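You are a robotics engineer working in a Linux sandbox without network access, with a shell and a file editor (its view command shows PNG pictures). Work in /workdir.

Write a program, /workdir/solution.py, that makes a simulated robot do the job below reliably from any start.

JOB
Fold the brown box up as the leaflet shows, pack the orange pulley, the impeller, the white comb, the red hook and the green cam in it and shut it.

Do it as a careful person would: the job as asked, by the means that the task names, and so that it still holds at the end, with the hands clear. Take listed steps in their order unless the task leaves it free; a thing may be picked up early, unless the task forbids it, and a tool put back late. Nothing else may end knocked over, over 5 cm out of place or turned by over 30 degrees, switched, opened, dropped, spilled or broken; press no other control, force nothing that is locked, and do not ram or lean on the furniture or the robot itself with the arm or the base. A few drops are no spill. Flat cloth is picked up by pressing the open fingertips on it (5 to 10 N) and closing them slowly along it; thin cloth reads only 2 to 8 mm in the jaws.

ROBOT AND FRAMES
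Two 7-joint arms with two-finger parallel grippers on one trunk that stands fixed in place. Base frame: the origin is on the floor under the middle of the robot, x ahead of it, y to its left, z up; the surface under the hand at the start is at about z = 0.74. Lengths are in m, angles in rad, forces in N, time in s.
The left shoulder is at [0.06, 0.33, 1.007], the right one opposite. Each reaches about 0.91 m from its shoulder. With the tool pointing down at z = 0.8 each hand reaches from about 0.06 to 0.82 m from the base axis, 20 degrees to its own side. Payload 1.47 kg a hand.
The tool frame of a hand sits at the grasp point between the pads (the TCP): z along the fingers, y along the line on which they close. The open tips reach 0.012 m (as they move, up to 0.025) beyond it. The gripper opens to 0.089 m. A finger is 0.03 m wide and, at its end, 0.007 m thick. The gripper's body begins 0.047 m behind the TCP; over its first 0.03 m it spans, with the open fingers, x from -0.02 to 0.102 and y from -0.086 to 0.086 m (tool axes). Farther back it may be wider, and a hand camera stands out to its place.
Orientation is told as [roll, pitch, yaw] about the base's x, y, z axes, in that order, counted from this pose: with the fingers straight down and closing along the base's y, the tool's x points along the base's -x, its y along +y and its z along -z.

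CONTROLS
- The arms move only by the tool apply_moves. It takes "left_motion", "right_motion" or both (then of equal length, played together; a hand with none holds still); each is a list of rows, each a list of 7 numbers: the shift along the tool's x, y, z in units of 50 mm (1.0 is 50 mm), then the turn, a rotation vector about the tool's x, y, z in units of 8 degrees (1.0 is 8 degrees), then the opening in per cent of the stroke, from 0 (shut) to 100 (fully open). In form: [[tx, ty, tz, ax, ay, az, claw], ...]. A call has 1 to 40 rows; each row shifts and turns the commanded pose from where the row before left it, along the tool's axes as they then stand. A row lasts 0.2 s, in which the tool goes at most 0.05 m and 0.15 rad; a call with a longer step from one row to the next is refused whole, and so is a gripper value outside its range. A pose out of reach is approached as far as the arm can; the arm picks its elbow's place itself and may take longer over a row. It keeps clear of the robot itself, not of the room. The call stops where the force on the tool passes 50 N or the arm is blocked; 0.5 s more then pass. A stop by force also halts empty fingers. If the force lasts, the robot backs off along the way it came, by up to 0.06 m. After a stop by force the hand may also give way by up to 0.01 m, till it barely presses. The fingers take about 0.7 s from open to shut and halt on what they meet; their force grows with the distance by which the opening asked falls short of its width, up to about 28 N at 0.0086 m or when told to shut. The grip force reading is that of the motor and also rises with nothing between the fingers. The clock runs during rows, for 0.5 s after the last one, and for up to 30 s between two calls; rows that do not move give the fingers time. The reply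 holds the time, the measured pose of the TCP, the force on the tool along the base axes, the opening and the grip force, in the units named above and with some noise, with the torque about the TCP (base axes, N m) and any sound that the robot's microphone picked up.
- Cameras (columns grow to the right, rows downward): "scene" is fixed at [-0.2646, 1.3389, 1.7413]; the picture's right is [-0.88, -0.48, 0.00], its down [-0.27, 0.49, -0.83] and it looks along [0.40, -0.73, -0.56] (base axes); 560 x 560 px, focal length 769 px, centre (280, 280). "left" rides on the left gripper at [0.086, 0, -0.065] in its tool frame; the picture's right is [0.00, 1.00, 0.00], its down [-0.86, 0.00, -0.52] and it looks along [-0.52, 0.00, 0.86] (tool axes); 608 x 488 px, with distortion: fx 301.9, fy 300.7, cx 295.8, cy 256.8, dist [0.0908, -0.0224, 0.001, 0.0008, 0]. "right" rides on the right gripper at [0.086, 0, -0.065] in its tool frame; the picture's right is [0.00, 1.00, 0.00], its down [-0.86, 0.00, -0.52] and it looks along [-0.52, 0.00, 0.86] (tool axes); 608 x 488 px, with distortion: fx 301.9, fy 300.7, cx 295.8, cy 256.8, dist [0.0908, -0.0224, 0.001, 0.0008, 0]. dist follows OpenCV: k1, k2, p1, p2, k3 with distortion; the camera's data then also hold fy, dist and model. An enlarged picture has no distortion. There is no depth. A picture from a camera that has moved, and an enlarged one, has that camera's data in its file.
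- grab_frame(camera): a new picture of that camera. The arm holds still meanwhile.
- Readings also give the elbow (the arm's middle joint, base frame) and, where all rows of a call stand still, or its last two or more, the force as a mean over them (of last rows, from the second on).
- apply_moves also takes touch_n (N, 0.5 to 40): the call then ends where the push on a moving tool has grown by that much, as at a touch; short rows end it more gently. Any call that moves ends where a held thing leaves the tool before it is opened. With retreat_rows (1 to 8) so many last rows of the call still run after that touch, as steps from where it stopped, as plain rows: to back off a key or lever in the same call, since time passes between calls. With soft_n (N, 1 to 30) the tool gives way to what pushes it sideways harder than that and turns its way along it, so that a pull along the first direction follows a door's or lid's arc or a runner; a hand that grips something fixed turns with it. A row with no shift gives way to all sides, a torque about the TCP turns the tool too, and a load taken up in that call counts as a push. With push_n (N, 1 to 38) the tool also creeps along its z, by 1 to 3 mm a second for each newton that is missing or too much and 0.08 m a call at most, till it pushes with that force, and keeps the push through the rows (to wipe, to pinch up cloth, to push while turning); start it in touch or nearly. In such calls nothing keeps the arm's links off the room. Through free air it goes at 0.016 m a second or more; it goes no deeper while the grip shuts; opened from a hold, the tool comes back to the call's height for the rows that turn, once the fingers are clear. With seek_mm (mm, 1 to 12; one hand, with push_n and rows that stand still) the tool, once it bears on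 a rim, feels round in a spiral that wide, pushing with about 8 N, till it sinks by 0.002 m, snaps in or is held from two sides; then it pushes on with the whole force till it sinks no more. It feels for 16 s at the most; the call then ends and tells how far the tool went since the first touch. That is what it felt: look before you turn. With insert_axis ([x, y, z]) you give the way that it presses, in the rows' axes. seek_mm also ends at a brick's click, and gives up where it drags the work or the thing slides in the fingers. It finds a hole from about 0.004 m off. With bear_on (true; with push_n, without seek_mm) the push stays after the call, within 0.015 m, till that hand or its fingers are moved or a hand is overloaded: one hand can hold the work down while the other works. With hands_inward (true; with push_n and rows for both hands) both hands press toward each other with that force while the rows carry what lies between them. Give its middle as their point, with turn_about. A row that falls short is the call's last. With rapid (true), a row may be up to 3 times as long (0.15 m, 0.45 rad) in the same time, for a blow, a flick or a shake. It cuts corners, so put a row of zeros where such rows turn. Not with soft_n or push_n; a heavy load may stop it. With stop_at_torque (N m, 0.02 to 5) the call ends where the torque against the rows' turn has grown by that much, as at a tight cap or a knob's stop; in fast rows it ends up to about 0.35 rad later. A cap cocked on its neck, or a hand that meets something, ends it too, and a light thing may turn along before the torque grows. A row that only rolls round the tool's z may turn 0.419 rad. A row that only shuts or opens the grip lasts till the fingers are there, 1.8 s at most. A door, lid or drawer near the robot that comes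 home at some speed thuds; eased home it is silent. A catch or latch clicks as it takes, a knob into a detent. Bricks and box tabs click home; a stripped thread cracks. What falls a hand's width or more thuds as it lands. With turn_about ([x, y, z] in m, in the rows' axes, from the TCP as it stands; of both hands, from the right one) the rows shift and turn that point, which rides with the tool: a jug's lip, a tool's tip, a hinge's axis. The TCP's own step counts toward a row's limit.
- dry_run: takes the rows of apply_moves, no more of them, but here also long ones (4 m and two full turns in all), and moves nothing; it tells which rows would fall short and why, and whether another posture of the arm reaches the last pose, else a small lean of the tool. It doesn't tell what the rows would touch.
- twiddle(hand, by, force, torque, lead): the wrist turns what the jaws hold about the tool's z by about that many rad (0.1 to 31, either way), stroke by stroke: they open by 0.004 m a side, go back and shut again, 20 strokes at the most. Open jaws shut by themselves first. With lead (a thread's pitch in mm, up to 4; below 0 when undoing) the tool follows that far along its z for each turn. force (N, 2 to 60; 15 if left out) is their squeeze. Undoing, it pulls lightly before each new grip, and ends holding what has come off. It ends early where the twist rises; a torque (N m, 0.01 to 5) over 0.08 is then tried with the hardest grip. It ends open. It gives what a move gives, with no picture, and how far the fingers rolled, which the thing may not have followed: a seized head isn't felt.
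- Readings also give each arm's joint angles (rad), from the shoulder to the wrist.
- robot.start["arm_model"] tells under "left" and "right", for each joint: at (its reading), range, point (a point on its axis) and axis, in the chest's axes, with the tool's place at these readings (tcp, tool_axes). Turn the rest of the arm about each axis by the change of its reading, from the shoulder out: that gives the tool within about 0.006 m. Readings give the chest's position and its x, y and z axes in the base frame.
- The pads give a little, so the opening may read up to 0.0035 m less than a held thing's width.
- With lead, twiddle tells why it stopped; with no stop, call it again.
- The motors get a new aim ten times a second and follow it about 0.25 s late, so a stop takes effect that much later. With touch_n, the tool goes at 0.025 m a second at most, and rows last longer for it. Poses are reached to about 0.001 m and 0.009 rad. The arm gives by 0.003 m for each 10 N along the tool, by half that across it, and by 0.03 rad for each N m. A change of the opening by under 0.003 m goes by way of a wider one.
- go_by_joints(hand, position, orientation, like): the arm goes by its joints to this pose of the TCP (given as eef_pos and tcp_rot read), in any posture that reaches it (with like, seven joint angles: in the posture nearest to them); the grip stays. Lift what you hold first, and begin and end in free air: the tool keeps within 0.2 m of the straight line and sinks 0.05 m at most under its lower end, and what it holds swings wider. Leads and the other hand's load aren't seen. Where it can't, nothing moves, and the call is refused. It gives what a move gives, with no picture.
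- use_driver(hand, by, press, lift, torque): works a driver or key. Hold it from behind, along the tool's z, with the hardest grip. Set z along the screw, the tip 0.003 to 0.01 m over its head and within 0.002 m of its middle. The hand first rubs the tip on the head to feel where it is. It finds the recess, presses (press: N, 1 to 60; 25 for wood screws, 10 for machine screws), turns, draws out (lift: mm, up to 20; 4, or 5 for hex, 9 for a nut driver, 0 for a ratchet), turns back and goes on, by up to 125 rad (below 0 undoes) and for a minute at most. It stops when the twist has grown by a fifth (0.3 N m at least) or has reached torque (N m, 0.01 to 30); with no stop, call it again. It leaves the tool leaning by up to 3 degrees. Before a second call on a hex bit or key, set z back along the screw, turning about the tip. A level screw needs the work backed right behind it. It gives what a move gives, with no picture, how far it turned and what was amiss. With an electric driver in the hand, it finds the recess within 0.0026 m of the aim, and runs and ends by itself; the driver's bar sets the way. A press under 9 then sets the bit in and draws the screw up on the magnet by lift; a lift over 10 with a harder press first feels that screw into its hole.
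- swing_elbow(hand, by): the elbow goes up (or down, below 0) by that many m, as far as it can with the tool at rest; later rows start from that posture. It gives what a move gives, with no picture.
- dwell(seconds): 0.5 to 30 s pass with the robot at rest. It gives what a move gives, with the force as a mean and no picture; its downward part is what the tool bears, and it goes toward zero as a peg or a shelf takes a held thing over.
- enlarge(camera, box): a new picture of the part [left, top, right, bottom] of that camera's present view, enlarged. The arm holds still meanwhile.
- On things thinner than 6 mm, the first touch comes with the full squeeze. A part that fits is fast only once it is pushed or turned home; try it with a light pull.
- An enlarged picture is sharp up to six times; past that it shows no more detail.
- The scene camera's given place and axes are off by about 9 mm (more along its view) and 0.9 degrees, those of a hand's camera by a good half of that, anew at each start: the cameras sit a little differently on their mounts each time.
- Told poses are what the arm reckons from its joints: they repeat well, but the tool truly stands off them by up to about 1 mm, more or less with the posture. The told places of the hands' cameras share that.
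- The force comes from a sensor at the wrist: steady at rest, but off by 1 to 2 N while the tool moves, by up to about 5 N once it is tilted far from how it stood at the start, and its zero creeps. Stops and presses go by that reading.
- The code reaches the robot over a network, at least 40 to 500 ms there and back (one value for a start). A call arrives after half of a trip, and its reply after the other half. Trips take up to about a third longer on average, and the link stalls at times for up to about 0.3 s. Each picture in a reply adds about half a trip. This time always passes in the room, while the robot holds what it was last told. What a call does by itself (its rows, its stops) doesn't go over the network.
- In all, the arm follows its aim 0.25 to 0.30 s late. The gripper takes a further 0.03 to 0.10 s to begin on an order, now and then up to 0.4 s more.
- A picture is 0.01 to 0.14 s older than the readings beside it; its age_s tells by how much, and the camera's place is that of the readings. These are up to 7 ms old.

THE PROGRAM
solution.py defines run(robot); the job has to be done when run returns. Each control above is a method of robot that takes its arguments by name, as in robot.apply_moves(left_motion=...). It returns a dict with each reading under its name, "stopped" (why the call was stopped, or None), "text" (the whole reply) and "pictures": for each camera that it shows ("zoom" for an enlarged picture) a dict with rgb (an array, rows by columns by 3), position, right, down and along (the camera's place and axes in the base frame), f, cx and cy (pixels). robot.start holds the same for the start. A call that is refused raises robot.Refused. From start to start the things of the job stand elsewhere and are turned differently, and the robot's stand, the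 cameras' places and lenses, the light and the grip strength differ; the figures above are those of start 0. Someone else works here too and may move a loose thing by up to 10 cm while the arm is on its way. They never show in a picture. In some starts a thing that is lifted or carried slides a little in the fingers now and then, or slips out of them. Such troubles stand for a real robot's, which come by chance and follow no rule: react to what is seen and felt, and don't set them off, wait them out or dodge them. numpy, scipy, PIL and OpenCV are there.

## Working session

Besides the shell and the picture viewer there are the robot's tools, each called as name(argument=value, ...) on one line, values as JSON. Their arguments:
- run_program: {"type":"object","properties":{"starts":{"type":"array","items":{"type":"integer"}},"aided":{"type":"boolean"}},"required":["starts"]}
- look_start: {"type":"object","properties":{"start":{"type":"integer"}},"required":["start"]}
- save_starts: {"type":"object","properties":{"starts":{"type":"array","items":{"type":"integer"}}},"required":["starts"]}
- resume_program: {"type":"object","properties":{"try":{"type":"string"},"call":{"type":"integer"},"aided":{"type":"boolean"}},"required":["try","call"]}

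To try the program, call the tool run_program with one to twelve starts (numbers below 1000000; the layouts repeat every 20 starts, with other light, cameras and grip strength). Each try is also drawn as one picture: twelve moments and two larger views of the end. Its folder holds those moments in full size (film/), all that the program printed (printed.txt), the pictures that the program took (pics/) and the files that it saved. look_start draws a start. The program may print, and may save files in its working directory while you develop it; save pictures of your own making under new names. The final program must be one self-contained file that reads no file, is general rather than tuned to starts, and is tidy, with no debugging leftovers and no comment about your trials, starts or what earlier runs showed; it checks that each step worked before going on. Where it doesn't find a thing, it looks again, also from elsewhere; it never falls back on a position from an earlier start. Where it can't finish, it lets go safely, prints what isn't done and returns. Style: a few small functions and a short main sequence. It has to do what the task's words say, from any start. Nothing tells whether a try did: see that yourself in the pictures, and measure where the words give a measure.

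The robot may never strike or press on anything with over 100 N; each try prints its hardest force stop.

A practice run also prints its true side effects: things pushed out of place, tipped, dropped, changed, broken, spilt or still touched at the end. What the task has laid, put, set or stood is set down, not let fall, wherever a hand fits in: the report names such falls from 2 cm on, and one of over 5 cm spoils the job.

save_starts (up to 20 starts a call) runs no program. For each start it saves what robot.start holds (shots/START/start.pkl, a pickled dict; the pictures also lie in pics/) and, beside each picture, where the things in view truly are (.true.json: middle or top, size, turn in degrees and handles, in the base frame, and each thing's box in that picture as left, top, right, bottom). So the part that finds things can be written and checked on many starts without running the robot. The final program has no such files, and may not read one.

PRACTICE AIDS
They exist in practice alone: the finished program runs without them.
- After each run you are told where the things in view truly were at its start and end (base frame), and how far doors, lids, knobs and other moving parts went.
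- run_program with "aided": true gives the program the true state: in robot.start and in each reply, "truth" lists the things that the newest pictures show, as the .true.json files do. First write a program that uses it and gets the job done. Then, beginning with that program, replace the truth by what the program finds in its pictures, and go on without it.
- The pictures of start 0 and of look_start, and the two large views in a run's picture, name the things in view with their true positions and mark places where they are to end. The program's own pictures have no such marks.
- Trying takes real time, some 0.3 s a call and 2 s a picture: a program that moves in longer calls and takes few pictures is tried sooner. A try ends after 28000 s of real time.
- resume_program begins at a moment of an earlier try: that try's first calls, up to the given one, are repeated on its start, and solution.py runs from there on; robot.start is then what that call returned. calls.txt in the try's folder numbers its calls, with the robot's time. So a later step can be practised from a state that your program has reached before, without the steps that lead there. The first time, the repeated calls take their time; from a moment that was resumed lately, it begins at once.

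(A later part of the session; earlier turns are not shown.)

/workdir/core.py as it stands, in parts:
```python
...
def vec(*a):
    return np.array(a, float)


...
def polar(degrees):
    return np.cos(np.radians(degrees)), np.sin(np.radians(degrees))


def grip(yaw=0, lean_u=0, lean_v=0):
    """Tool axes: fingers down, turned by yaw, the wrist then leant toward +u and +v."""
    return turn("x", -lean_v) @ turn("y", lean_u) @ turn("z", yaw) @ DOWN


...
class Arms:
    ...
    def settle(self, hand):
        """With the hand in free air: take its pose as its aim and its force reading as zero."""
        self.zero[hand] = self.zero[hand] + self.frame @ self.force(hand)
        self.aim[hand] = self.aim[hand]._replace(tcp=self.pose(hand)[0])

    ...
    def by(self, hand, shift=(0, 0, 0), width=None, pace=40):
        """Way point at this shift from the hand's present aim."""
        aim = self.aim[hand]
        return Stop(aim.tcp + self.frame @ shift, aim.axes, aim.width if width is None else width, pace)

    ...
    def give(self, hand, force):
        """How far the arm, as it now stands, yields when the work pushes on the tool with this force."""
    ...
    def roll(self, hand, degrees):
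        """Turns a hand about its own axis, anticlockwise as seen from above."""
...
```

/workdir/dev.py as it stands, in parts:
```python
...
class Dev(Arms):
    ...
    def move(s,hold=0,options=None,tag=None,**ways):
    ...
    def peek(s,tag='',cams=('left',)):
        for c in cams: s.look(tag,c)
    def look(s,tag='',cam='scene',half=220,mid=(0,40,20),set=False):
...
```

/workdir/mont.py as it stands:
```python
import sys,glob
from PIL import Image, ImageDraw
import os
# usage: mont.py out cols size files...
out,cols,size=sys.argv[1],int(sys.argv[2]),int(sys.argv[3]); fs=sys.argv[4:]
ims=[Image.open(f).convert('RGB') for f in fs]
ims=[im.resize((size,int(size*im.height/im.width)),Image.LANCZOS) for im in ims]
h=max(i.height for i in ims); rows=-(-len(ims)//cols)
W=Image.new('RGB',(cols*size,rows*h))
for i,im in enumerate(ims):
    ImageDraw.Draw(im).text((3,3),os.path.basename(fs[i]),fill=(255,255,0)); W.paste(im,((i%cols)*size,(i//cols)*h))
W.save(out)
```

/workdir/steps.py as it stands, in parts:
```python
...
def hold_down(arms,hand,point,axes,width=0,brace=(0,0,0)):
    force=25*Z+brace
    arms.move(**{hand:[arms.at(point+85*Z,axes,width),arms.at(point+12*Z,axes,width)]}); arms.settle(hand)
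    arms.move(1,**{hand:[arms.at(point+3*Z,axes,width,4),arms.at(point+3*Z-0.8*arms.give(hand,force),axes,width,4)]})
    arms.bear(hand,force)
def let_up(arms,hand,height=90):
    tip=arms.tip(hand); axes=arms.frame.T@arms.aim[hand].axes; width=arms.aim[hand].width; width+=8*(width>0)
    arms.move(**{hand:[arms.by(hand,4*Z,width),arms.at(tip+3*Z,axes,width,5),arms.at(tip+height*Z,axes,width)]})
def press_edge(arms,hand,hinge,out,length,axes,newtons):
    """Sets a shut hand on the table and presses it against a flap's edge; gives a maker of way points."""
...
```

resume_program(try="runs/043_start10", call=105, aided=true)

```text
start 10: the program ran to its end; ended at 337 s after 41 calls; force stops 0; side effects: none; picture: runs/044_start10/film.png
truly, at the start (base frame, m): brown box middle [0.4, 0.18, 0.741], turned 1.0 degrees; orange pulley middle [0.331, -0.085, 0.748], turned 23.0 degrees; brown box inside top [0.4, 0.182, 0.743], turned 1.0 degrees; impeller middle [0.444, -0.093, 0.748], turned 101.0 degrees; white comb middle [0.584, 0.038, 0.748], turned -97.0 degrees; red hook middle [0.455, -0.177, 0.748], turned 105.0 degrees; green cam middle [0.368, -0.194, 0.748], turned -44.0 degrees; brown box right side middle [0.513, 0.182, 0.741], turned to -0.0 degrees (shut 90.0, open 0.0); brown box right back ear middle [0.511, 0.29, 0.741], turned to 0.0 degrees (shut 90.0, open 0.0); brown box back wall middle [0.398, 0.288, 0.741], turned to -0.0 degrees (shut 90.0, open 0.0); yellow plug middle [0.434, -0.276, 0.745], turned -90.0 degrees; brown box right front ear middle [0.516, 0.075, 0.741], turned to -0.0 degrees (shut 90.0, open 0.0); brown box right lid wing middle [0.498, 0.397, 0.741], turned to 0.0 degrees (shut 90.0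, open 0.0); brown box front wall middle [0.403, 0.072, 0.741], turned to -0.0 degrees (shut 90.0, open 0.0); yellow plug middle [0.434, -0.324, 0.745], turned -90.0 degrees; brown box lid middle [0.396, 0.391, 0.741], turned to 0.0 degrees (shut 90.0, open 0.0)
truly, at the end (base frame, m): brown box middle [0.405, 0.087, 0.742], turned 1.0 degrees; orange pulley middle [0.331, -0.085, 0.748], turned 23.0 degrees; brown box inside top [0.405, 0.088, 0.743], turned 1.0 degrees; impeller middle [0.444, -0.093, 0.748], turned 101.0 degrees; white comb middle [0.584, 0.038, 0.748], turned -97.0 degrees; red hook middle [0.455, -0.177, 0.748], turned 105.0 degrees; green cam middle [0.368, -0.194, 0.748], turned -44.0 degrees; brown box lid flap middle [0.401, 0.372, 0.763], turned to 95.5 degrees (shut 90.0, open 0.0); brown box lid middle [0.402, 0.298, 0.741], turned to 0.1 degrees (shut 90.0, open 0.0); brown box left lid wing middle [0.321, 0.3, 0.762], turned to 91.9 degrees (shut 90.0, open 0.0); brown box right lid wing middle [0.482, 0.302, 0.762], turned to 95.5 degrees (shut 90.0, open 0.0); brown box back wall middle [0.404, 0.195, 0.742], turned to -0.1 degrees (shut 90.0, open 0.0); brown box left back ear middle [0.346, 0.166, 0.768], turned to 86.8 degrees (shut 90.0, open 0.0); brown box right back ear middle [0.461, 0.168, 0.768], turned to 85.1 degrees (shut 90.0, open 0.0); brown box left side middle [0.318, 0.086, 0.768], turned to 89.5 degrees (shut 90.0, open 0.0); brown box right side middle [0.492, 0.088, 0.768], turned to 89.7 degrees (shut 90.0, open 0.0)
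truly, parts that move: brown box right side turns from 90 (shut) to 0 (open) degrees: -0 at the start, -0 to 89.8 on the way, 89.7 at the end; brown box right back ear turns from 90 (shut) to 0 (open) degrees: 0 at the start, 0 to 85.2 on the way, 85.1 at the end; brown box back wall turns from 90 (shut) to 0 (open) degrees: -0 at the start, -0.1 to 0.3 on the way, -0.1 at the end; brown box right front ear turns from 90 (shut) to 0 (open) degrees: -0 at the start, -0 to 90 on the way, 89.6 at the end; brown box right lid wing turns from 90 (shut) to 0 (open) degrees: 0 at the start, 0 to 163.1 on the way, 95.5 at the end; brown box front wall turns from 90 (shut) to 0 (open) degrees: -0 at the start, -0 to 90.5 on the way, 89.5 at the end; brown box lid turns from 90 (shut) to 0 (open) degrees: 0 at the start, 0 to 0.1 on the way, 0.1 at the end; brown box left back ear turns from 90 (shut) to 0 (open) degrees: 87 at the start, 86.8 to 87 on the way, 86.8 at the end
[238.0] let_up:9 L(-3.6 48.1 117.0) e(-4 2 -8) F(-0 -0 0) w63.7
[240.5] slide_tray:42 R(0.8 -78.0 28.9) e(1 -0 -1) F(-0 0 0) w9.7
[243.7] slide_tray:43 R(0.4 -177.5 99.5) e(0 0 -0) F(-0 1 0) w39.7
   LOOK  ([-1.0, -94.0, 2.0], 1.0, 0) lbe87 rbe85
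   frame [402.  87. 740.] 1.0
[245.6] run:9 L(40.9 262.3 141.1) e(-4 2 -9) F(-1 -0 -0) R(-99.6 0.2 129.5) e(0 0 -1) F(-0 0 -0)
[251.4] hold_down:4 L(39.5 225.2 4.2) e(-5 0 -8) F(-2 0 6)
[253.3] hold_down:5 L(43.8 225.4 3.2) e(3 -1 7) F(1 -2 16)
[254.7] bear:160 L(43.8 225.4 3.1) e(5 -0 10) F(4 -3 23)
[257.1] press_edge:14 R(-148.7 231.8 6.9) e(-0 -0 -1) F(-0 -0 -0)
[260.5] press_edge:15 R(-138.2 230.5 2.1) e(-10 1 -1) F(-11 -3 2)
[273.2] fold_panel:25 R(-60.7 229.9 17.7) e(1 1 5) F(-0 1 3)
   LOOK  ([3.0, -0.0, 2.0], 1.0, 0) lbe87 llw158 rbe85
[275.4] fold_panel:26 R(-106.9 231.7 92.8) e(-0 -0 1) F(-0 0 0)
[277.5] let_up:9 L(44.1 226.7 91.9) e(0 1 -1) F(1 -0 -6)
   LOOK  ([3.0, 1.0, 2.0], 1.0, 0) lbe87 llw92 rbe85
[280.1] hold_down:4 R(-45.5 225.8 13.2) e(-1 1 1) F(0 0 -0)
[282.7] hold_down:5 R(-44.9 225.3 3.5) e(1 6 17) F(-3 -0 19)
[284.0] bear:160 R(-44.8 225.3 3.4) e(1 8 22) F(-5 -1 25)
[285.9] press_edge:14 L(148.5 224.8 6.7) e(0 1 -1) F(2 -0 -6)
[288.6] press_edge:15 L(145.5 225.1 2.0) e(9 1 4) F(16 -1 1)
[301.1] fold_panel:25 L(61.9 225.3 15.7) e(1 0 1) F(2 0 2)
   LOOK  ([3.0, 1.0, 2.0], 1.0, 0) lbe87 llw92 rbe85 rlw163
[303.3] fold_panel:26 L(107.1 224.2 91.1) e(0 0 -0) F(0 0 -0)
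[306.0] let_up:9 R(-45.7 224.8 94.2) e(0 -1 1) F(0 -0 0)
   LOOK  ([3.0, -0.0, 1.0], 1.0, 0) lbe87 llw92 rbe85 rlw96
[309.4] run:11 L(0.7 350.0 119.9) e(1 0 -0) F(-0 0 0) R(-0.5 189.1 119.8) e(-0 -1 -0) F(-0 -0 0)
[310.9] hold_down:4 R(-0.1 188.8 11.5) e(-0 -1 -1) F(0 -0 0)
[313.4] hold_down:5 R(-0.1 190.9 3.6) e(5 3 17) F(-1 -5 19)
[314.7] bear:160 R(-0.1 190.9 3.5) e(6 5 22) F(0 -4 25)
[316.2] press_edge:14 L(0.2 354.1 6.3) e(0 0 0) F(0 -0 0)
[318.9] press_edge:15 L(-0.1 348.0 0.3) e(-1 8 1) F(-1 15 3)
[331.4] fold_panel:25 L(-1.4 268.9 13.2) e(-0 1 1) F(-1 0 1)
   LOOK  ([3.0, -0.0, 2.0], 1.0, 0) lbe87 llw92 lf163 rbe85 rlw96
[333.6] fold_panel:26 L(0.1 313.9 89.9) e(0 1 -0) F(-0 1 -0)
[336.3] let_up:9 R(-0.0 191.0 93.7) e(-0 1 0) F(0 -0 0)
   LOOK  ([3.0, -0.0, 2.0], 1.0, 0) lbe87 llw92 lf96 rbe85 rlw96
```

```bash
cd /workdir && tail -1 runs/044_start10/calls.txt
cat >> steps.py <<'EOF'
def raise_lid(arms):
    hold_down(arms,'right',-20*V,grip(0,0,-20),0,-4*V)
    at=press_edge(arms,'left',81.5*V,V,208,grip(270),9)
    way=[at(r*c,r*n,5,load) for (c,n),r,load in zip(map(polar,(4,8,14,20,27,35)),(208,207.5,207,206,205,204),(9,8,7,6,5,4))]
    arms.move(left=way); arms.peek(cams=('right',))
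    arms.move(12,left=[at(204*c,204*n-15,12) for c,n in map(polar,range(45,106,10))]); arms.peek(cams=('right',))
    arms.move(left=[at(60,190,15),at(170,190,20),at(190,230)]); arms.peek(cams=('right',))
    let_up(arms,'right')
def shut_lid(arms):
    hold_down(arms,'right',-80*V+54*Z,grip(0,0,-20),0)
    def at(v,z,pace=12): return arms.at((0,v,z),grip(270),0,pace,(-15,0,0))
    arms.move(left=[at(275,220,40),at(275,100,40)]); arms.settle('left')
    arms.move(left=[at(83+206*c,206*n-25) for c,n in map(polar,range(40,91,10))]); arms.peek()
    for a in (20,35,45,55,65,72,78,84,90,93):
        c,n=polar(a); arms.move(left=[at(81.5-127*n+1.5*c,54.5+127*c+1.5*n,6)]); arms.peek(a)
    arms.move(20,left=[arms.by('left')]); arms.peek()
    arms.move(left=[arms.by('left',60*Z,pace=8)]); arms.peek()
    let_up(arms,'right'); arms.move(20,left=[arms.by('left')]); arms.peek(); arms.look()
EOF
cat > solution.py <<'EOF'
import sys; sys.path.insert(0,'/workdir')
from dev import *
from steps import *
def run(robot):
    a=Dev(robot,10,(405,87,1)); a.verbose=True
    a.hide=('lfe','rfe','fw','iw','wt','ls','rs')
    raise_lid(a); shut_lid(a)
EOF
```

```text
146 336.4 s grab_frame
```

resume_program(try="runs/044_start10", call=146, aided=true)

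```text
start 10: the program ran to its end; ended at 413 s after 46 calls; force stops 0; side effects: none; picture: runs/045_start10/film.png
truly, at the start (base frame, m): brown box middle [0.4, 0.18, 0.741], turned 1.0 degrees; orange pulley middle [0.331, -0.085, 0.748], turned 23.0 degrees; brown box inside top [0.4, 0.182, 0.743], turned 1.0 degrees; impeller middle [0.444, -0.093, 0.748], turned 101.0 degrees; white comb middle [0.584, 0.038, 0.748], turned -97.0 degrees; red hook middle [0.455, -0.177, 0.748], turned 105.0 degrees; green cam middle [0.368, -0.194, 0.748], turned -44.0 degrees; brown box right side middle [0.513, 0.182, 0.741], turned to -0.0 degrees (shut 90.0, open 0.0); brown box right back ear middle [0.511, 0.29, 0.741], turned to 0.0 degrees (shut 90.0, open 0.0); brown box back wall middle [0.398, 0.288, 0.741], turned to -0.0 degrees (shut 90.0, open 0.0); yellow plug middle [0.434, -0.276, 0.745], turned -90.0 degrees; brown box right front ear middle [0.516, 0.075, 0.741], turned to -0.0 degrees (shut 90.0, open 0.0); brown box right lid wing middle [0.498, 0.397, 0.741], turned to 0.0 degrees (shut 90.0, open 0.0); brown box front wall middle [0.403, 0.072, 0.741], turned to -0.0 degrees (shut 90.0, open 0.0); yellow plug middle [0.434, -0.324, 0.745], turned -90.0 degrees; brown box lid middle [0.396, 0.391, 0.741], turned to 0.0 degrees (shut 90.0, open 0.0)
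truly, at the end (base frame, m): brown box middle [0.405, 0.088, 0.742], turned 1.0 degrees; orange pulley middle [0.331, -0.085, 0.748], turned 23.0 degrees; brown box inside top [0.405, 0.09, 0.744], turned 1.0 degrees; impeller middle [0.444, -0.093, 0.748], turned 101.0 degrees; white comb middle [0.584, 0.038, 0.748], turned -97.0 degrees; red hook middle [0.455, -0.177, 0.748], turned 105.0 degrees; green cam middle [0.368, -0.194, 0.748], turned -44.0 degrees; brown box wall top middle [0.406, 0.009, 0.795], turned to 88.4 degrees (shut 90.0, open 0.0); brown box inner wall middle [0.406, 0.013, 0.769], turned to 90.8 degrees (shut 90.0, open 0.0); brown box front wall middle [0.406, 0.006, 0.768], turned to 89.5 degrees (shut 90.0, open 0.0); brown box right front ear middle [0.463, 0.01, 0.768], turned to 89.6 degrees (shut 90.0, open 0.0); brown box left front ear middle [0.349, 0.009, 0.768], turned to 89.6 degrees (shut 90.0, open 0.0); brown box right side middle [0.492, 0.089, 0.769], turned to 89.6 degrees (shut 90.0, open 0.0); brown box left side middle [0.318, 0.087, 0.769], turned to 89.4 degrees (shut 90.0, open 0.0); brown box right back ear middle [0.461, 0.17, 0.77], turned to 85.0 degrees (shut 90.0, open 0.0); brown box left back ear middle [0.346, 0.167, 0.77], turned to 86.8 degrees (shut 90.0, open 0.0)
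truly, parts that move: brown box right side turns from 90 (shut) to 0 (open) degrees: -0 at the start, -0 to 89.8 on the way, 89.6 at the end; brown box right back ear turns from 90 (shut) to 0 (open) degrees: 0 at the start, 0 to 85.2 on the way, 85 at the end; brown box back wall turns from 90 (shut) to 0 (open) degrees: -0 at the start, -1.3 to 0.3 on the way, -1.3 at the end; brown box right front ear turns from 90 (shut) to 0 (open) degrees: -0 at the start, -0 to 89.6 on the way, 89.6 at the end; brown box right lid wing turns from 90 (shut) to 0 (open) degrees: 0 at the start, 0 to 95.5 on the way, 95.4 at the end; brown box front wall turns from 90 (shut) to 0 (open) degrees: -0 at the start, -0 to 90.5 on the way, 89.5 at the end; brown box lid turns from 90 (shut) to 0 (open) degrees: 0 at the start, 0 to 28.8 on the way, 13.3 at the end; brown box left back ear turns from 90 (shut) to 0 (open) degrees: 87 at the start, 86.8 to 87 on the way, 86.8 at the end
4) e(1 0 3) F(-1 0 6)
[341.4] hold_down:5 R(1.9 -20.0 13.1) e(6 3 22) F(-6 -4 39)
[343.0] bear:160 R(2.0 -19.6 13.7) e(7 -1 15) F(1 -7 26)
[344.8] press_edge:14 L(0.0 311.7 6.2) e(0 0 0) F(0 -0 0)
[347.3] press_edge:15 L(0.5 304.3 0.4) e(0 4 1) F(-2 9 5)
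[353.6] raise_lid:79 L(-0.2 261.4 117.1) e(-0 -0 0) F(0 1 -0)
   LOOK  ([0.0, 0.0, 1.0], 1.0, 0) lbe87 l29 rbe85
[361.2] raise_lid:80 L(0.9 43.3 182.3) e(1 -0 0) F(-0 0 -0)
   LOOK  ([0.0, 1.0, 1.0], 1.0, 0) lbe87 rbe85
[365.4] raise_lid:81 L(0.1 286.3 230.1) e(0 -0 0) F(0 -0 -0)
   LOOK  ([0.0, 1.0, 1.0], 1.0, 0) lbe87 rbe85
[368.0] let_up:9 R(1.4 -19.4 100.0) e(-1 -0 -4) F(1 -1 -7)
[369.6] hold_down:4 R(-0.3 -80.9 62.6) e(-0 -1 -3) F(1 -1 -6)
[371.5] hold_down:5 R(-0.9 -79.4 55.8) e(3 3 10) F(-2 -0 15)
[372.8] bear:160 R(-0.9 -79.4 55.8) e(5 4 15) F(-0 0 22)
[374.4] shut_lid:86 L(-0.0 290.0 100.0) e(0 0 -0) F(0 0 0)
[378.7] shut_lid:87 L(1.1 97.5 181.4) e(1 -1 0) F(-0 -0 -0)
   LOOK  ([0.0, 1.0, 2.0], 1.0, 0) lbe87 rbe85
[381.3] shut_lid:89 L(1.1 53.8 174.4) e(1 -1 0) F(-0 -0 0)
   LOOK 20 ([0.0, 1.0, 2.0], 1.0, 0) lbe87 rbe85
[383.5] shut_lid:89 L(0.6 24.7 160.2) e(1 -0 1) F(-0 0 -0)
   LOOK 35 ([0.0, 1.0, 2.0], 1.0, 0) lbe87 rbe85
[385.3] shut_lid:89 L(1.6 7.3 146.0) e(2 -0 1) F(-0 0 -0)
   LOOK 45 ([0.0, 1.0, 2.0], 1.0, 0) lbe87 rbe85
[387.1] shut_lid:89 L(1.5 -7.0 129.2) e(1 -0 1) F(0 0 0)
   LOOK 55 ([0.0, 1.0, 2.0], 1.0, 0) lbe87 rbe85
[388.9] shut_lid:89 L(1.0 -17.7 109.7) e(1 0 0) F(-0 -0 -0)
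   LOOK 65 ([0.0, 1.0, 2.0], 1.0, 0) lbe87 rbe85
[390.6] shut_lid:89 L(1.4 -24.3 95.6) e(1 -1 0) F(-1 0 -0)
   LOOK 72 ([0.0, 1.0, 2.0], 1.0, 0) lbe87 rbe85
[392.2] shut_lid:89 L(2.1 -27.6 84.7) e(2 0 2) F(-1 2 3)
   LOOK 78 ([0.0, 1.0, 3.0], 1.0, 1) lbe87 rbe85
[393.8] shut_lid:89 L(3.6 -29.8 74.9) e(3 1 6) F(-1 7 10)
   LOOK 84 ([0.0, 0.0, 6.0], 1.0, 3) lbe87 rbe85
[395.4] shut_lid:89 L(4.7 -30.5 64.8) e(5 1 9) F(-1 11 16)
   LOOK 90 ([0.0, 0.0, 9.0], 1.0, 6) lbe87 rbe85
[396.8] shut_lid:89 L(5.5 -30.4 59.6) e(5 2 10) F(-1 12 18)
   LOOK 93 ([1.0, -0.0, 12.0], 1.0, 7) lbe87 rbe85
[402.0] shut_lid:90 L(5.7 -30.0 59.2) e(6 2 10) F(-1 12 17)
   LOOK  ([1.0, 1.0, 14.0], 1.0, 9) lbe87 rbe85
[404.7] shut_lid:91 L(1.7 -30.4 109.8) e(2 0 0) F(-0 -0 -0)
   LOOK  ([1.0, 2.0, 2.0], 1.0, 1) lbe87 rbe85
[407.3] let_up:9 R(-0.9 -90.3 132.7) e(-1 -11 -13) F(1 -18 -18)
[412.3] shut_lid:92 L(6.9 -27.4 119.4) e(7 5 10) F(-1 18 17)
   LOOK  ([0.0, 1.0, 2.0], 1.0, 1) lbe87 rbe85
   LOOK  ([0.0, 1.0, 2.0], 1.0, 1) lbe87 rbe85
```

```bash
cd /workdir
python - <<'EOF'
s=open('steps.py').read()
old=s[s.index('def raise_lid'):s.index('def shut_lid')]
new='''def raise_lid(arms):
    hold_down(arms,'right',0*V,grip(0,0,-15),0,-4*V)
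    at=press_edge(arms,'left',81.5*V,V,208,grip(270),9)
    way=[at(r*c,r*n,5,3) for (c,n),r in zip(map(polar,(2,8,14,20,27,35)),(205,204,202.5,200.5,198,196))]
    for w in way: arms.move(left=[w]); arms.peek(cams=('right',))
    arms.move(12,left=[at(196*c,196*n-15,12) for c,n in map(polar,range(45,106,10))]); arms.peek(cams=('left',))
    arms.move(left=[at(60,190,15),at(170,190,20),at(190,230)]); arms.peek(cams=('left',))
    let_up(arms,'right')
'''
s=s.replace(old,new)
s=s.replace("""    let_up(arms,'right'); arms.move(20,left=[arms.by('left')]); arms.peek(); arms.look()""","""    arms.move(right=[arms.by('right',(0,-10,25),pace=5),arms.by('right',(0,-80,60))]); arms.move(20,left=[arms.by('left')]); arms.peek(); arms.look()""")
open('steps.py','w').write(s)
EOF
sed -i "s/a.hide=.*/a.hide=('lfe','rfe','fw','iw','wt','ls','rs','lbe','rbe')/" solution.py
```

```text
(no output)
```

resume_program(try="runs/044_start10", call=146, aided=true)

```text
start 10: the program ran to its end; ended at 418 s after 56 calls; force stops 0; side effects: none; picture: runs/046_start10/film.png
truly, at the start (base frame, m): brown box middle [0.4, 0.18, 0.741], turned 1.0 degrees; orange pulley middle [0.331, -0.085, 0.748], turned 23.0 degrees; brown box inside top [0.4, 0.182, 0.743], turned 1.0 degrees; impeller middle [0.444, -0.093, 0.748], turned 101.0 degrees; white comb middle [0.584, 0.038, 0.748], turned -97.0 degrees; red hook middle [0.455, -0.177, 0.748], turned 105.0 degrees; green cam middle [0.368, -0.194, 0.748], turned -44.0 degrees; brown box right side middle [0.513, 0.182, 0.741], turned to -0.0 degrees (shut 90.0, open 0.0); brown box right back ear middle [0.511, 0.29, 0.741], turned to 0.0 degrees (shut 90.0, open 0.0); brown box back wall middle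 [0.398, 0.288, 0.741], turned to -0.0 degrees (shut 90.0, open 0.0); yellow plug middle [0.434, -0.276, 0.745], turned -90.0 degrees; brown box right front ear middle [0.516, 0.075, 0.741], turned to -0.0 degrees (shut 90.0, open 0.0); brown box right lid wing middle [0.498, 0.397, 0.741], turned to 0.0 degrees (shut 90.0, open 0.0); brown box front wall middle [0.403, 0.072, 0.741], turned to -0.0 degrees (shut 90.0, open 0.0); yellow plug middle [0.434, -0.324, 0.745], turned -90.0 degrees; brown box lid middle [0.396, 0.391, 0.741], turned to 0.0 degrees (shut 90.0, open 0.0)
truly, at the end (base frame, m): brown box middle [0.402, 0.084, 0.742], turned 0.0 degrees; orange pulley middle [0.331, -0.085, 0.748], turned 23.0 degrees; brown box inside top [0.402, 0.086, 0.743], turned 0.0 degrees; impeller middle [0.444, -0.093, 0.748], turned 101.0 degrees; white comb middle [0.584, 0.038, 0.748], turned -97.0 degrees; red hook middle [0.455, -0.177, 0.748], turned 105.0 degrees; green cam middle [0.368, -0.194, 0.748], turned -44.0 degrees; brown box wall top middle [0.403, 0.005, 0.795], turned to 82.4 degrees (shut 90.0, open 0.0); brown box inner wall middle [0.403, 0.009, 0.769], turned to 96.7 degrees (shut 90.0, open 0.0); brown box front wall middle [0.403, 0.002, 0.768], turned to 89.5 degrees (shut 90.0, open 0.0); brown box right front ear middle [0.46, 0.006, 0.768], turned to 89.6 degrees (shut 90.0, open 0.0); brown box left front ear middle [0.345, 0.005, 0.768], turned to 89.6 degrees (shut 90.0, open 0.0); brown box right side middle [0.489, 0.085, 0.769], turned to 89.6 degrees (shut 90.0, open 0.0); brown box left side middle [0.315, 0.083, 0.769], turned to 89.4 degrees (shut 90.0, open 0.0); brown box right back ear middle [0.459, 0.165, 0.769],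 turned to 85.0 degrees (shut 90.0, open 0.0); brown box left back ear middle [0.344, 0.164, 0.769], turned to 86.8 degrees (shut 90.0, open 0.0)
truly, parts that move: brown box right side turns from 90 (shut) to 0 (open) degrees: -0 at the start, -0 to 89.7 on the way, 89.6 at the end; brown box right back ear turns from 90 (shut) to 0 (open) degrees: 0 at the start, 0 to 85.1 on the way, 85 at the end; brown box back wall turns from 90 (shut) to 0 (open) degrees: -0 at the start, -0.1 to 0.9 on the way, 0.1 at the end; brown box right front ear turns from 90 (shut) to 0 (open) degrees: -0 at the start, -0 to 89.6 on the way, 89.6 at the end; brown box right lid wing turns from 90 (shut) to 0 (open) degrees: 0 at the start, 0 to 95.5 on the way, 95.5 at the end; brown box front wall turns from 90 (shut) to 0 (open) degrees: -0 at the start, -0 to 89.5 on the way, 89.5 at the end; brown box lid turns from 90 (shut) to 0 (open) degrees: 0 at the start, -0.1 to 42.3 on the way, 18.2 at the end; brown box lid flap turns from 90 (shut) to 0 (open) degrees: 95.5 at the start, 95.4 to 97.8 on the way, 95.4 at the end
2 7 0)
   LOOK  ([0.0, 0.0, 1.0], 1.0, 0) l2 lf96
[349.6] raise_lid:79 L(1.1 301.2 28.4) e(1 4 0) F(0 9 1)
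   LOOK  ([0.0, 0.0, 1.0], 1.0, 0) l7 lf98
[351.6] raise_lid:79 L(1.4 296.2 49.2) e(1 5 0) F(-1 10 2)
   LOOK  ([0.0, 0.0, 1.0], 1.0, 0) l14 lf98
[353.6] raise_lid:79 L(1.6 286.9 69.4) e(1 3 1) F(-1 8 3)
   LOOK  ([0.0, 0.0, 1.0], 1.0, 0) l26 lf98
[355.6] raise_lid:79 L(1.4 273.1 91.1) e(1 2 1) F(1 5 3)
   LOOK  ([0.0, 0.0, 1.0], 1.0, 0) l36 lf98
[357.8] raise_lid:79 L(1.3 256.0 113.9) e(1 0 1) F(1 2 1)
   LOOK  ([0.0, 0.0, 1.0], 1.0, 0) l42 lf96
[365.2] raise_lid:80 L(1.0 46.1 174.6) e(1 0 0) F(-0 -1 -0)
   LOOK  ([0.0, 0.0, 1.0], 1.0, 0) 
[369.5] raise_lid:81 L(0.4 286.7 231.0) e(0 0 1) F(-0 -1 -0)
   LOOK  ([0.0, 0.0, 1.0], 1.0, 0) 
[372.1] let_up:9 R(-0.5 1.7 93.4) e(-0 0 0) F(0 -0 -1)
[374.1] hold_down:4 R(-0.0 -79.1 66.3) e(0 1 0) F(0 -0 -0)
[376.2] hold_down:5 R(0.3 -80.0 55.9) e(3 3 9) F(-1 0 16)
[377.6] bear:160 R(0.3 -80.2 55.9) e(6 3 15) F(-0 1 23)
[379.3] shut_lid:86 L(0.2 289.9 100.9) e(0 -0 1) F(-0 -0 0)
[383.6] shut_lid:87 L(0.7 96.9 180.7) e(1 -1 -0) F(-0 -0 -0)
   LOOK  ([0.0, 0.0, 2.0], 1.0, 0) 
[386.2] shut_lid:89 L(0.9 54.5 174.4) e(1 0 0) F(-0 -0 0)
   LOOK 20 ([0.0, 0.0, 2.0], 1.0, 0) 
[388.4] shut_lid:89 L(1.4 24.3 159.6) e(1 -1 0) F(0 -0 -0)
   LOOK 35 ([0.0, 0.0, 2.0], 1.0, 0) 
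[390.4] shut_lid:89 L(1.0 7.4 146.0) e(1 -0 1) F(-0 -0 -0)
   LOOK 45 ([0.0, 0.0, 2.0], 1.0, 0) 
[392.2] shut_lid:89 L(1.1 -6.1 128.8) e(1 1 0) F(-0 -0 -0)
   LOOK 55 ([0.0, 0.0, 2.0], 1.0, 0) 
[394.0] shut_lid:89 L(1.5 -17.7 110.3) e(1 0 1) F(-0 -0 0)
   LOOK 65 ([0.0, 0.0, 2.0], 1.0, 0) 
[395.6] shut_lid:89 L(0.8 -23.6 95.0) e(1 0 -0) F(-0 -0 -0)
   LOOK 72 ([0.0, 0.0, 2.0], 1.0, 0) 
[397.2] shut_lid:89 L(1.5 -27.2 84.1) e(2 0 2) F(0 1 2)
   LOOK 78 ([0.0, 0.0, 3.0], 1.0, 1) 
[398.8] shut_lid:89 L(2.4 -28.9 73.6) e(2 2 4) F(-0 6 9)
   LOOK 84 ([0.0, 0.0, 5.0], 1.0, 3) 
[400.4] shut_lid:89 L(4.1 -29.7 64.0) e(4 2 8) F(-1 10 16)
   LOOK 90 ([-0.0, -1.0, 8.0], 1.0, 4) 
[401.8] shut_lid:89 L(4.8 -30.2 59.3) e(5 2 10) F(-1 12 18)
   LOOK 93 ([-0.0, -1.0, 9.0], 1.0, 5) 
[407.0] shut_lid:90 L(4.8 -30.1 59.0) e(5 2 10) F(-1 11 18)
   LOOK  ([1.0, -0.0, 10.0], 1.0, 6) 
[409.6] shut_lid:91 L(1.0 -30.6 109.2) e(1 -0 -0) F(0 -0 -0)
   LOOK  ([0.0, 0.0, 2.0], 1.0, 0) 
[412.4] shut_lid:92 R(-5.5 -163.9 100.8) e(0 -0 -0) F(0 -0 0)
[417.3] shut_lid:92 L(1.4 -30.5 109.0) e(1 -0 -0) F(0 -0 -0)
   LOOK  ([-3.0, -3.0, 2.0], 0.0, 0) 
   LOOK  ([-3.0, -3.0, 2.0], 0.0, 0)
```

```bash
cd /workdir && grep -n "369\.\|370\." runs/046_start10/calls.txt
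python - <<'EOF'
s=open('steps.py').read()
old=s[s.index('def raise_lid'):]
new='''def raise_lid(arms):
    def at(d,z,pace=12): return arms.at((0,81.5+d,z),grip(90,0,45),0,pace,(15,0,0))
    arms.move(left=[at(270,130,40),at(270,27,25)]); arms.settle('left')
    arms.move(left=[at(185,27,8)]); arms.peek(cams=('left',))
    for a in (20,35,50,65,80,90,100):
        c,n=polar(a); arms.move(left=[at(178*c,178*n)]); arms.peek(a,cams=('left',))
    arms.move(15,left=[arms.by('left')])
    arms.move(left=[at(60,170,15),at(190,110,20),at(260,110,25),at(260,230,40)]); arms.peek(cams=('left',))
    let_up(arms,'right')
def shut_lid(arms):
    hold_down(arms,'right',-80*V+54*Z,grip(0,0,-20),0)
    def at(v,z,lean=30,pace=12): return arms.at((0,v,z),grip(180,0,lean),0,pace)
    arms.move(left=[at(275,220,30,40),at(275,100,30,40)]); arms.settle('left')
    arms.move(left=[at(86+180*c,180*n) for c,n in map(polar,range(40,91,10))]); arms.peek()
    for a in (20,35,45,55,65,72,78,84,90,93):
        c,n=polar(a); arms.move(left=[at(81.5-127*n+5*c,54.5+127*c+1.5*n,30-a/5,6)]); arms.peek(a)
    arms.move(20,left=[arms.by('left')]); arms.peek()
    arms.move(left=[arms.by('left',60*Z,pace=8)]); arms.peek()
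    arms.move(right=[arms.by('right',(0,-10,25),pace=5),arms.by('right',(0,-80,60))]); arms.move(20,left=[arms.by('left')]); arms.peek(); arms.look()
'''
s=s.replace(old,new)
open('steps.py','w').write(s)
EOF
cat > solution.py <<'EOF'
import sys; sys.path.insert(0,'/workdir')
from dev import *
from steps import *
def run(robot):
    a=Dev(robot,10,(405,87,1)); a.verbose=True
    a.hide=('lfe','rfe','fw','iw','wt','ls','rs','lbe','rbe')
    a.aim['right']=a.by('right',-a.give('right',vec(0,-4,25)))
    a.roll('left',-180)
    raise_lid(a); shut_lid(a)
EOF
```

```text
166:166 369.5 s apply_moves
167:167 369.7 s grab_frame
```

resume_program(try="runs/046_start10", call=167, aided=true)

```text
start 10: the program crashed; ended at 433 s after 43 calls; force stops 1, the hardest at 50 N; side effects: none; picture: runs/047_start10/film.png
truly, at the start (base frame, m): brown box middle [0.4, 0.18, 0.741], turned 1.0 degrees; orange pulley middle [0.331, -0.085, 0.748], turned 23.0 degrees; brown box inside top [0.4, 0.182, 0.743], turned 1.0 degrees; impeller middle [0.444, -0.093, 0.748], turned 101.0 degrees; white comb middle [0.584, 0.038, 0.748], turned -97.0 degrees; red hook middle [0.455, -0.177, 0.748], turned 105.0 degrees; green cam middle [0.368, -0.194, 0.748], turned -44.0 degrees; brown box right side middle [0.513, 0.182, 0.741], turned to -0.0 degrees (shut 90.0, open 0.0); brown box right back ear middle [0.511, 0.29, 0.741], turned to 0.0 degrees (shut 90.0, open 0.0); brown box back wall middle [0.398, 0.288, 0.741], turned to -0.0 degrees (shut 90.0, open 0.0); yellow plug middle [0.434, -0.276, 0.745], turned -90.0 degrees; brown box right front ear middle [0.516, 0.075, 0.741], turned to -0.0 degrees (shut 90.0, open 0.0); brown box right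 lid wing middle [0.498, 0.397, 0.741], turned to 0.0 degrees (shut 90.0, open 0.0); brown box front wall middle [0.403, 0.072, 0.741], turned to -0.0 degrees (shut 90.0, open 0.0); yellow plug middle [0.434, -0.324, 0.745], turned -90.0 degrees; brown box lid middle [0.396, 0.391, 0.741], turned to 0.0 degrees (shut 90.0, open 0.0)
truly, at the end (base frame, m): brown box middle [0.405, 0.087, 0.741], turned 1.0 degrees; orange pulley middle [0.331, -0.085, 0.748], turned 23.0 degrees; brown box inside top [0.405, 0.089, 0.743], turned 1.0 degrees; impeller middle [0.444, -0.093, 0.748], turned 101.0 degrees; white comb middle [0.584, 0.038, 0.748], turned -97.0 degrees; red hook middle [0.455, -0.177, 0.748], turned 105.0 degrees; green cam middle [0.368, -0.194, 0.748], turned -44.0 degrees; brown box wall top middle [0.406, 0.009, 0.795], turned to 83.4 degrees (shut 90.0, open 0.0); brown box front wall middle [0.406, 0.005, 0.768], turned to 89.5 degrees (shut 90.0, open 0.0); brown box inner wall middle [0.406, 0.012, 0.769], turned to 95.8 degrees (shut 90.0, open 0.0); brown box right front ear middle [0.463, 0.009, 0.768], turned to 89.6 degrees (shut 90.0, open 0.0); brown box left front ear middle [0.349, 0.008, 0.768], turned to 89.6 degrees (shut 90.0, open 0.0); brown box right side middle [0.492, 0.088, 0.768], turned to 89.6 degrees (shut 90.0, open 0.0); brown box left side middle [0.318, 0.086, 0.768], turned to 89.4 degrees (shut 90.0, open 0.0); brown box right back ear middle [0.461, 0.168, 0.768], turned to 85.2 degrees (shut 90.0, open 0.0); brown box left back ear middle [0.347, 0.166, 0.768], turned to 87.0 degrees (shut 90.0, open 0.0)
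truly, parts that move: brown box right side turns from 90 (shut) to 0 (open) degrees: -0 at the start, -0 to 89.7 on the way, 89.6 at the end; brown box right back ear turns from 90 (shut) to 0 (open) degrees: 0 at the start, 0 to 130.5 on the way, 85.2 at the end; brown box back wall turns from 90 (shut) to 0 (open) degrees: -0 at the start, -0.1 to 14.1 on the way, 0.1 at the end; brown box right front ear turns from 90 (shut) to 0 (open) degrees: -0 at the start, -0 to 89.6 on the way, 89.6 at the end; brown box right lid wing turns from 90 (shut) to 0 (open) degrees: 0 at the start, 0 to 95.5 on the way, 95.4 at the end; brown box front wall turns from 90 (shut) to 0 (open) degrees: -0 at the start, -0 to 89.5 on the way, 89.5 at the end; brown box lid turns from 90 (shut) to 0 (open) degrees: 0 at the start, -0.1 to 100.2 on the way, 51.5 at the end; brown box lid flap turns from 90 (shut) to 0 (open) degrees: 95.5 at the start, 95.4 to 97.8 on the way, 95.7 at the end
 167.2) e(-1 1 -0) F(-0 2 0)
   LOOK 90 ([0.0, 0.0, 1.0], 1.0, 0) l93 lf95
[390.5] raise_lid:80 L(-1.1 63.0 163.2) e(-1 2 -1) F(0 2 0)
   LOOK 100 ([0.0, 0.0, 1.0], 1.0, 0) bw14 l100 lf95
[394.7] raise_lid:81 L(-1.0 63.1 163.4) e(-1 2 -1) F(-0 2 0)
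[400.6] raise_lid:82 L(-0.5 353.3 217.5) e(-0 1 -2) F(0 0 0)
   LOOK  ([0.0, 0.0, 1.0], 1.0, 0) 
[403.1] let_up:9 R(0.6 3.3 91.3) e(1 1 -2) F(-0 -0 -0)
[404.9] hold_down:4 R(0.8 -79.8 66.0) e(1 1 0) F(-0 -1 0)
[407.0] hold_down:5 R(-0.9 -80.5 55.6) e(2 2 9) F(-1 1 13)
[408.3] bear:160 R(-0.9 -80.6 55.4) e(5 3 15) F(0 0 22)
[412.9] shut_lid:87 L(0.0 276.1 98.3) e(0 1 -2) F(0 0 0)
[417.6] shut_lid:88 L(-0.1 86.4 180.4) e(-0 0 0) F(-0 0 -0)
   LOOK  ([0.0, 0.0, 2.0], 1.0, 0) l52 lf96 rlw95
[420.2] shut_lid:90 L(-0.6 42.3 175.2) e(-1 -0 1) F(0 -0 -0)
   LOOK 20 ([0.0, 0.0, 2.0], 1.0, 0) lf96
[422.5] shut_lid:90 L(0.0 13.4 160.0) e(0 1 1) F(0 0 -0)
   LOOK 35 ([0.0, 0.0, 2.0], 1.0, 0) lf96
[424.3] shut_lid:90 L(-0.2 -4.6 146.5) e(-0 0 1) F(0 0 -0)
   LOOK 45 ([0.0, 0.0, 2.0], 1.0, 0) 
[426.1] shut_lid:90 L(-0.1 -19.6 129.8) e(-0 0 1) F(-0 0 -0)
   LOOK 55 ([0.0, 0.0, 2.0], 1.0, 0) 
[427.9] shut_lid:90 L(-0.4 -31.6 111.0) e(-0 -0 2) F(0 -0 -0)
   LOOK 65 ([0.0, 0.0, 2.0], 1.0, 0) 
[429.5] shut_lid:90 L(0.1 -37.7 96.5) e(0 0 1) F(-0 2 1)
   LOOK 72 ([0.0, 0.0, 2.0], 1.0, 0) 
[431.1] shut_lid:90 L(3.6 -40.4 86.4) e(4 2 4) F(-1 11 12)
   LOOK 78 ([0.0, 0.0, 8.0], 1.0, 5) 
[432.7] shut_lid:90 L(5.1 -42.7 84.2) e(0 0 0) F(-1 1 0) stopped in row 3 (left hand): the force on the tool passed its limit at 50 N (the readings are from after the stop) (hand on the other arm); the commanded pose is now the measured one
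Traceback (most recent call last):
  File "solution.py", line 9, in run
    raise_lid(a); shut_lid(a)
                  ~~~~~~~~^^^
  File "/workdir/steps.py", line 90, in shut_lid
    c,n=polar(a); arms.move(left=[at(81.5-127*n+5*c,54.5+127*c+1.5*n,30-a/5,6)]); arms.peek(a)
                  ~~~~~~~~~^^^^^^^^^^^^^^^^^^^^^^^^^^^^^^^^^^^^^^^^^^^^^^^^^^^^^
  File "/workdir/dev.py", line 24, in move
    try: super().move(hold,options,**ways); ok=True
         ~~~~~~~~~~~~^^^^^^^^^^^^^^^^^^^^^
  File "/workdir/core.py", line 116, in move
    raise Snag("a move was cut short")
core.Snag: a move was cut short
```

```bash
cd /workdir && head -22 runs/047_start10/printed.txt; python mont.py /tmp/m.png 3 420 $(ls runs/047_start10/film/* | tail -3)
```

```text
[375.1] raise_lid:77 L(0.5 361.4 16.0) e(1 -1 -0) F(-0 -0 0)
[378.0] raise_lid:78 L(-1.2 277.9 15.1) e(-1 1 -1) F(0 1 0)
   LOOK  ([0.0, 0.0, 1.0], 1.0, 0) llw92 l18 lf95
[379.8] raise_lid:80 L(-1.4 260.1 49.4) e(-1 1 -1) F(0 1 0)
   LOOK 20 ([0.0, 0.0, 1.0], 1.0, 0) llw92 l30 lf95
[381.6] raise_lid:80 L(-1.0 238.5 90.8) e(-1 1 -1) F(0 1 -0)
   LOOK 35 ([0.0, 0.0, 1.0], 1.0, 0) bw5 l41 lf95
[383.5] raise_lid:80 L(-1.1 207.3 125.4) e(-1 1 -0) F(-0 1 -1)
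   LOOK 50 ([0.0, 0.0, 1.0], 1.0, 0) l54 lf95
[385.3] raise_lid:80 L(-1.1 168.9 149.8) e(-1 1 -1) F(0 1 -0)
   LOOK 65 ([0.0, 0.0, 1.0], 1.0, 0) l67 lf95
[387.1] raise_lid:80 L(-1.0 124.6 164.0) e(-1 2 -1) F(0 1 1)
   LOOK 80 ([0.0, 0.0, 1.0], 1.0, 0) l84 lf95
[388.7] raise_lid:80 L(-0.7 93.5 167.2) e(-1 1 -0) F(-0 2 0)
   LOOK 90 ([0.0, 0.0, 1.0], 1.0, 0) l93 lf95
[390.5] raise_lid:80 L(-1.1 63.0 163.2) e(-1 2 -1) F(0 2 0)
   LOOK 100 ([0.0, 0.0, 1.0], 1.0, 0) bw14 l100 lf95
[394.7] raise_lid:81 L(-1.0 63.1 163.4) e(-1 2 -1) F(-0 2 0)
[400.6] raise_lid:82 L(-0.5 353.3 217.5) e(-0 1 -2) F(0 0 0)
   LOOK  ([0.0, 0.0, 1.0], 1.0, 0) 
[403.1] let_up:9 R(0.6 3.3 91.3) e(1 1 -2) F(-0 -0 -0)
[404.9] hold_down:4 R(0.8 -79.8 66.0) e(1 1 0) F(-0 -1 0)
```

View /tmp/m.png

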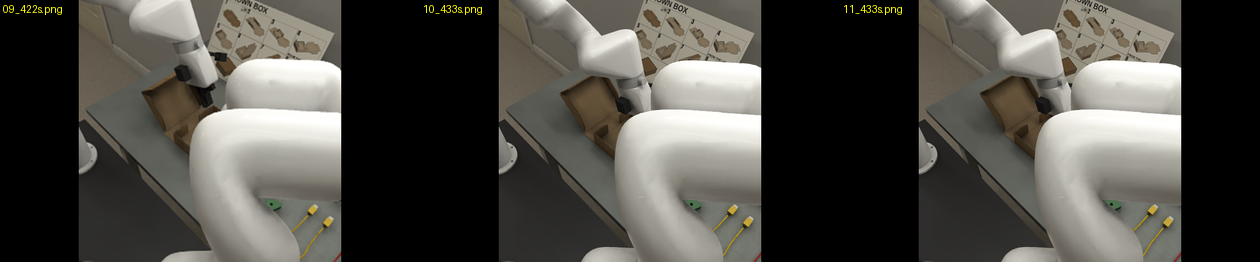

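```bash
cd /workdir
python - <<'EOF'
s=open('steps.py').read()
old=s[s.index('def raise_lid'):]
new='''def back_wall(arms):
    hold_down(arms,'left',vec(-8,108,0),grip(180,0,35),0,4*V)
    at=press_edge(arms,'right',81.5*V,-V,164.5,grip(90),9)
    arc=lambda angles,load,r=164.5:[at(r*c-6*n,r*n+6*c,10,load*c,load*n) for c,n in map(polar,angles)]
    arms.move(right=arc(range(0,46,9),9)); arms.peek(cams=('right',))
    arms.move(15,right=arc(range(54,91,9),9)); arms.peek(cams=('right',))
    arms.move(right=arc((80,70,60),6)+arc((50,),0,170)+arc((45,),0,200)); arms.peek(cams=('right',))
    let_up(arms,'left'); arms.peek(cams=('right',))
def lower_tray(arms):
    way=[arms.at((0,81.5-160*c+56*n,1.5+160*n+56*c),grip(90),0,15) for c,n in map(polar,range(60,-1,-10))]
    arms.move(right=[arms.at((0,60,220),grip(90))]+way); arms.peek(cams=('right',))
    arms.move(right=[arms.by('right',60*Z)]); arms.look(cam='right',set=True)
def shut_lid(arms):
    hold_down(arms,'right',-80*V+54*Z,grip(0,0,-20),0)
    def at(d,z,lean,width=60,pace=10): return arms.at((0,81.5+d,z),grip(180,0,lean),width,pace,(0,width/2,0))
    arms.move(left=[at(250,150,45,60,40),at(250,38,72,60,30)]); arms.settle('left')
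    arms.move(left=[at(60,35,72,60,20)]); arms.peek()
    for d,z in ((36,35),(18,42),(-1,45)):
        arms.move(left=[at(d,z,72)]); arms.peek((d,z))
    for lean in (58,46,36,28,21,15,10,6):
        arms.move(left=[at(-1,45,lean,60,6)]); arms.peek(lean)
    arms.move(20,left=[arms.by('left')]); arms.peek()
    arms.move(left=[arms.by('left',(0,5,3),68,pace=3),arms.by('left',(0,30,60),68,pace=8)]); arms.peek()
    arms.move(right=[arms.by('right',(0,-10,25),pace=5),arms.by('right',(0,-80,60))]); arms.move(20,left=[arms.by('left')]); arms.peek(); arms.look()
'''
s=s.replace(old,new)
open('steps.py','w').write(s)
EOF
cat > solution.py <<'EOF'
import sys; sys.path.insert(0,'/workdir')
from dev import *
from steps import *
def run(robot):
    a=Dev(robot,10,(402,87,1)); a.verbose=True
    a.hide=('lfe','rfe','fw','iw','wt','ls','rs','lbe','rbe')
    a.move(left=[a.at((0,170,130),grip(180,0,20))],right=[a.at((0,-100,100),grip(90))])
    back_wall(a)
    a.move(left=[a.at((45,300,150),grip(180))],right=[a.at((-100,0,230),grip(90))]); a.roll('right',270)
    a.move(right=[a.at((-130,200,200),grip(0,0,-20))])
EOF
grep -n "243\.\|244\." runs/044_start10/calls.txt
```

```text
108:108 243.7 s apply_moves
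109:109 243.8 s grab_frame
```

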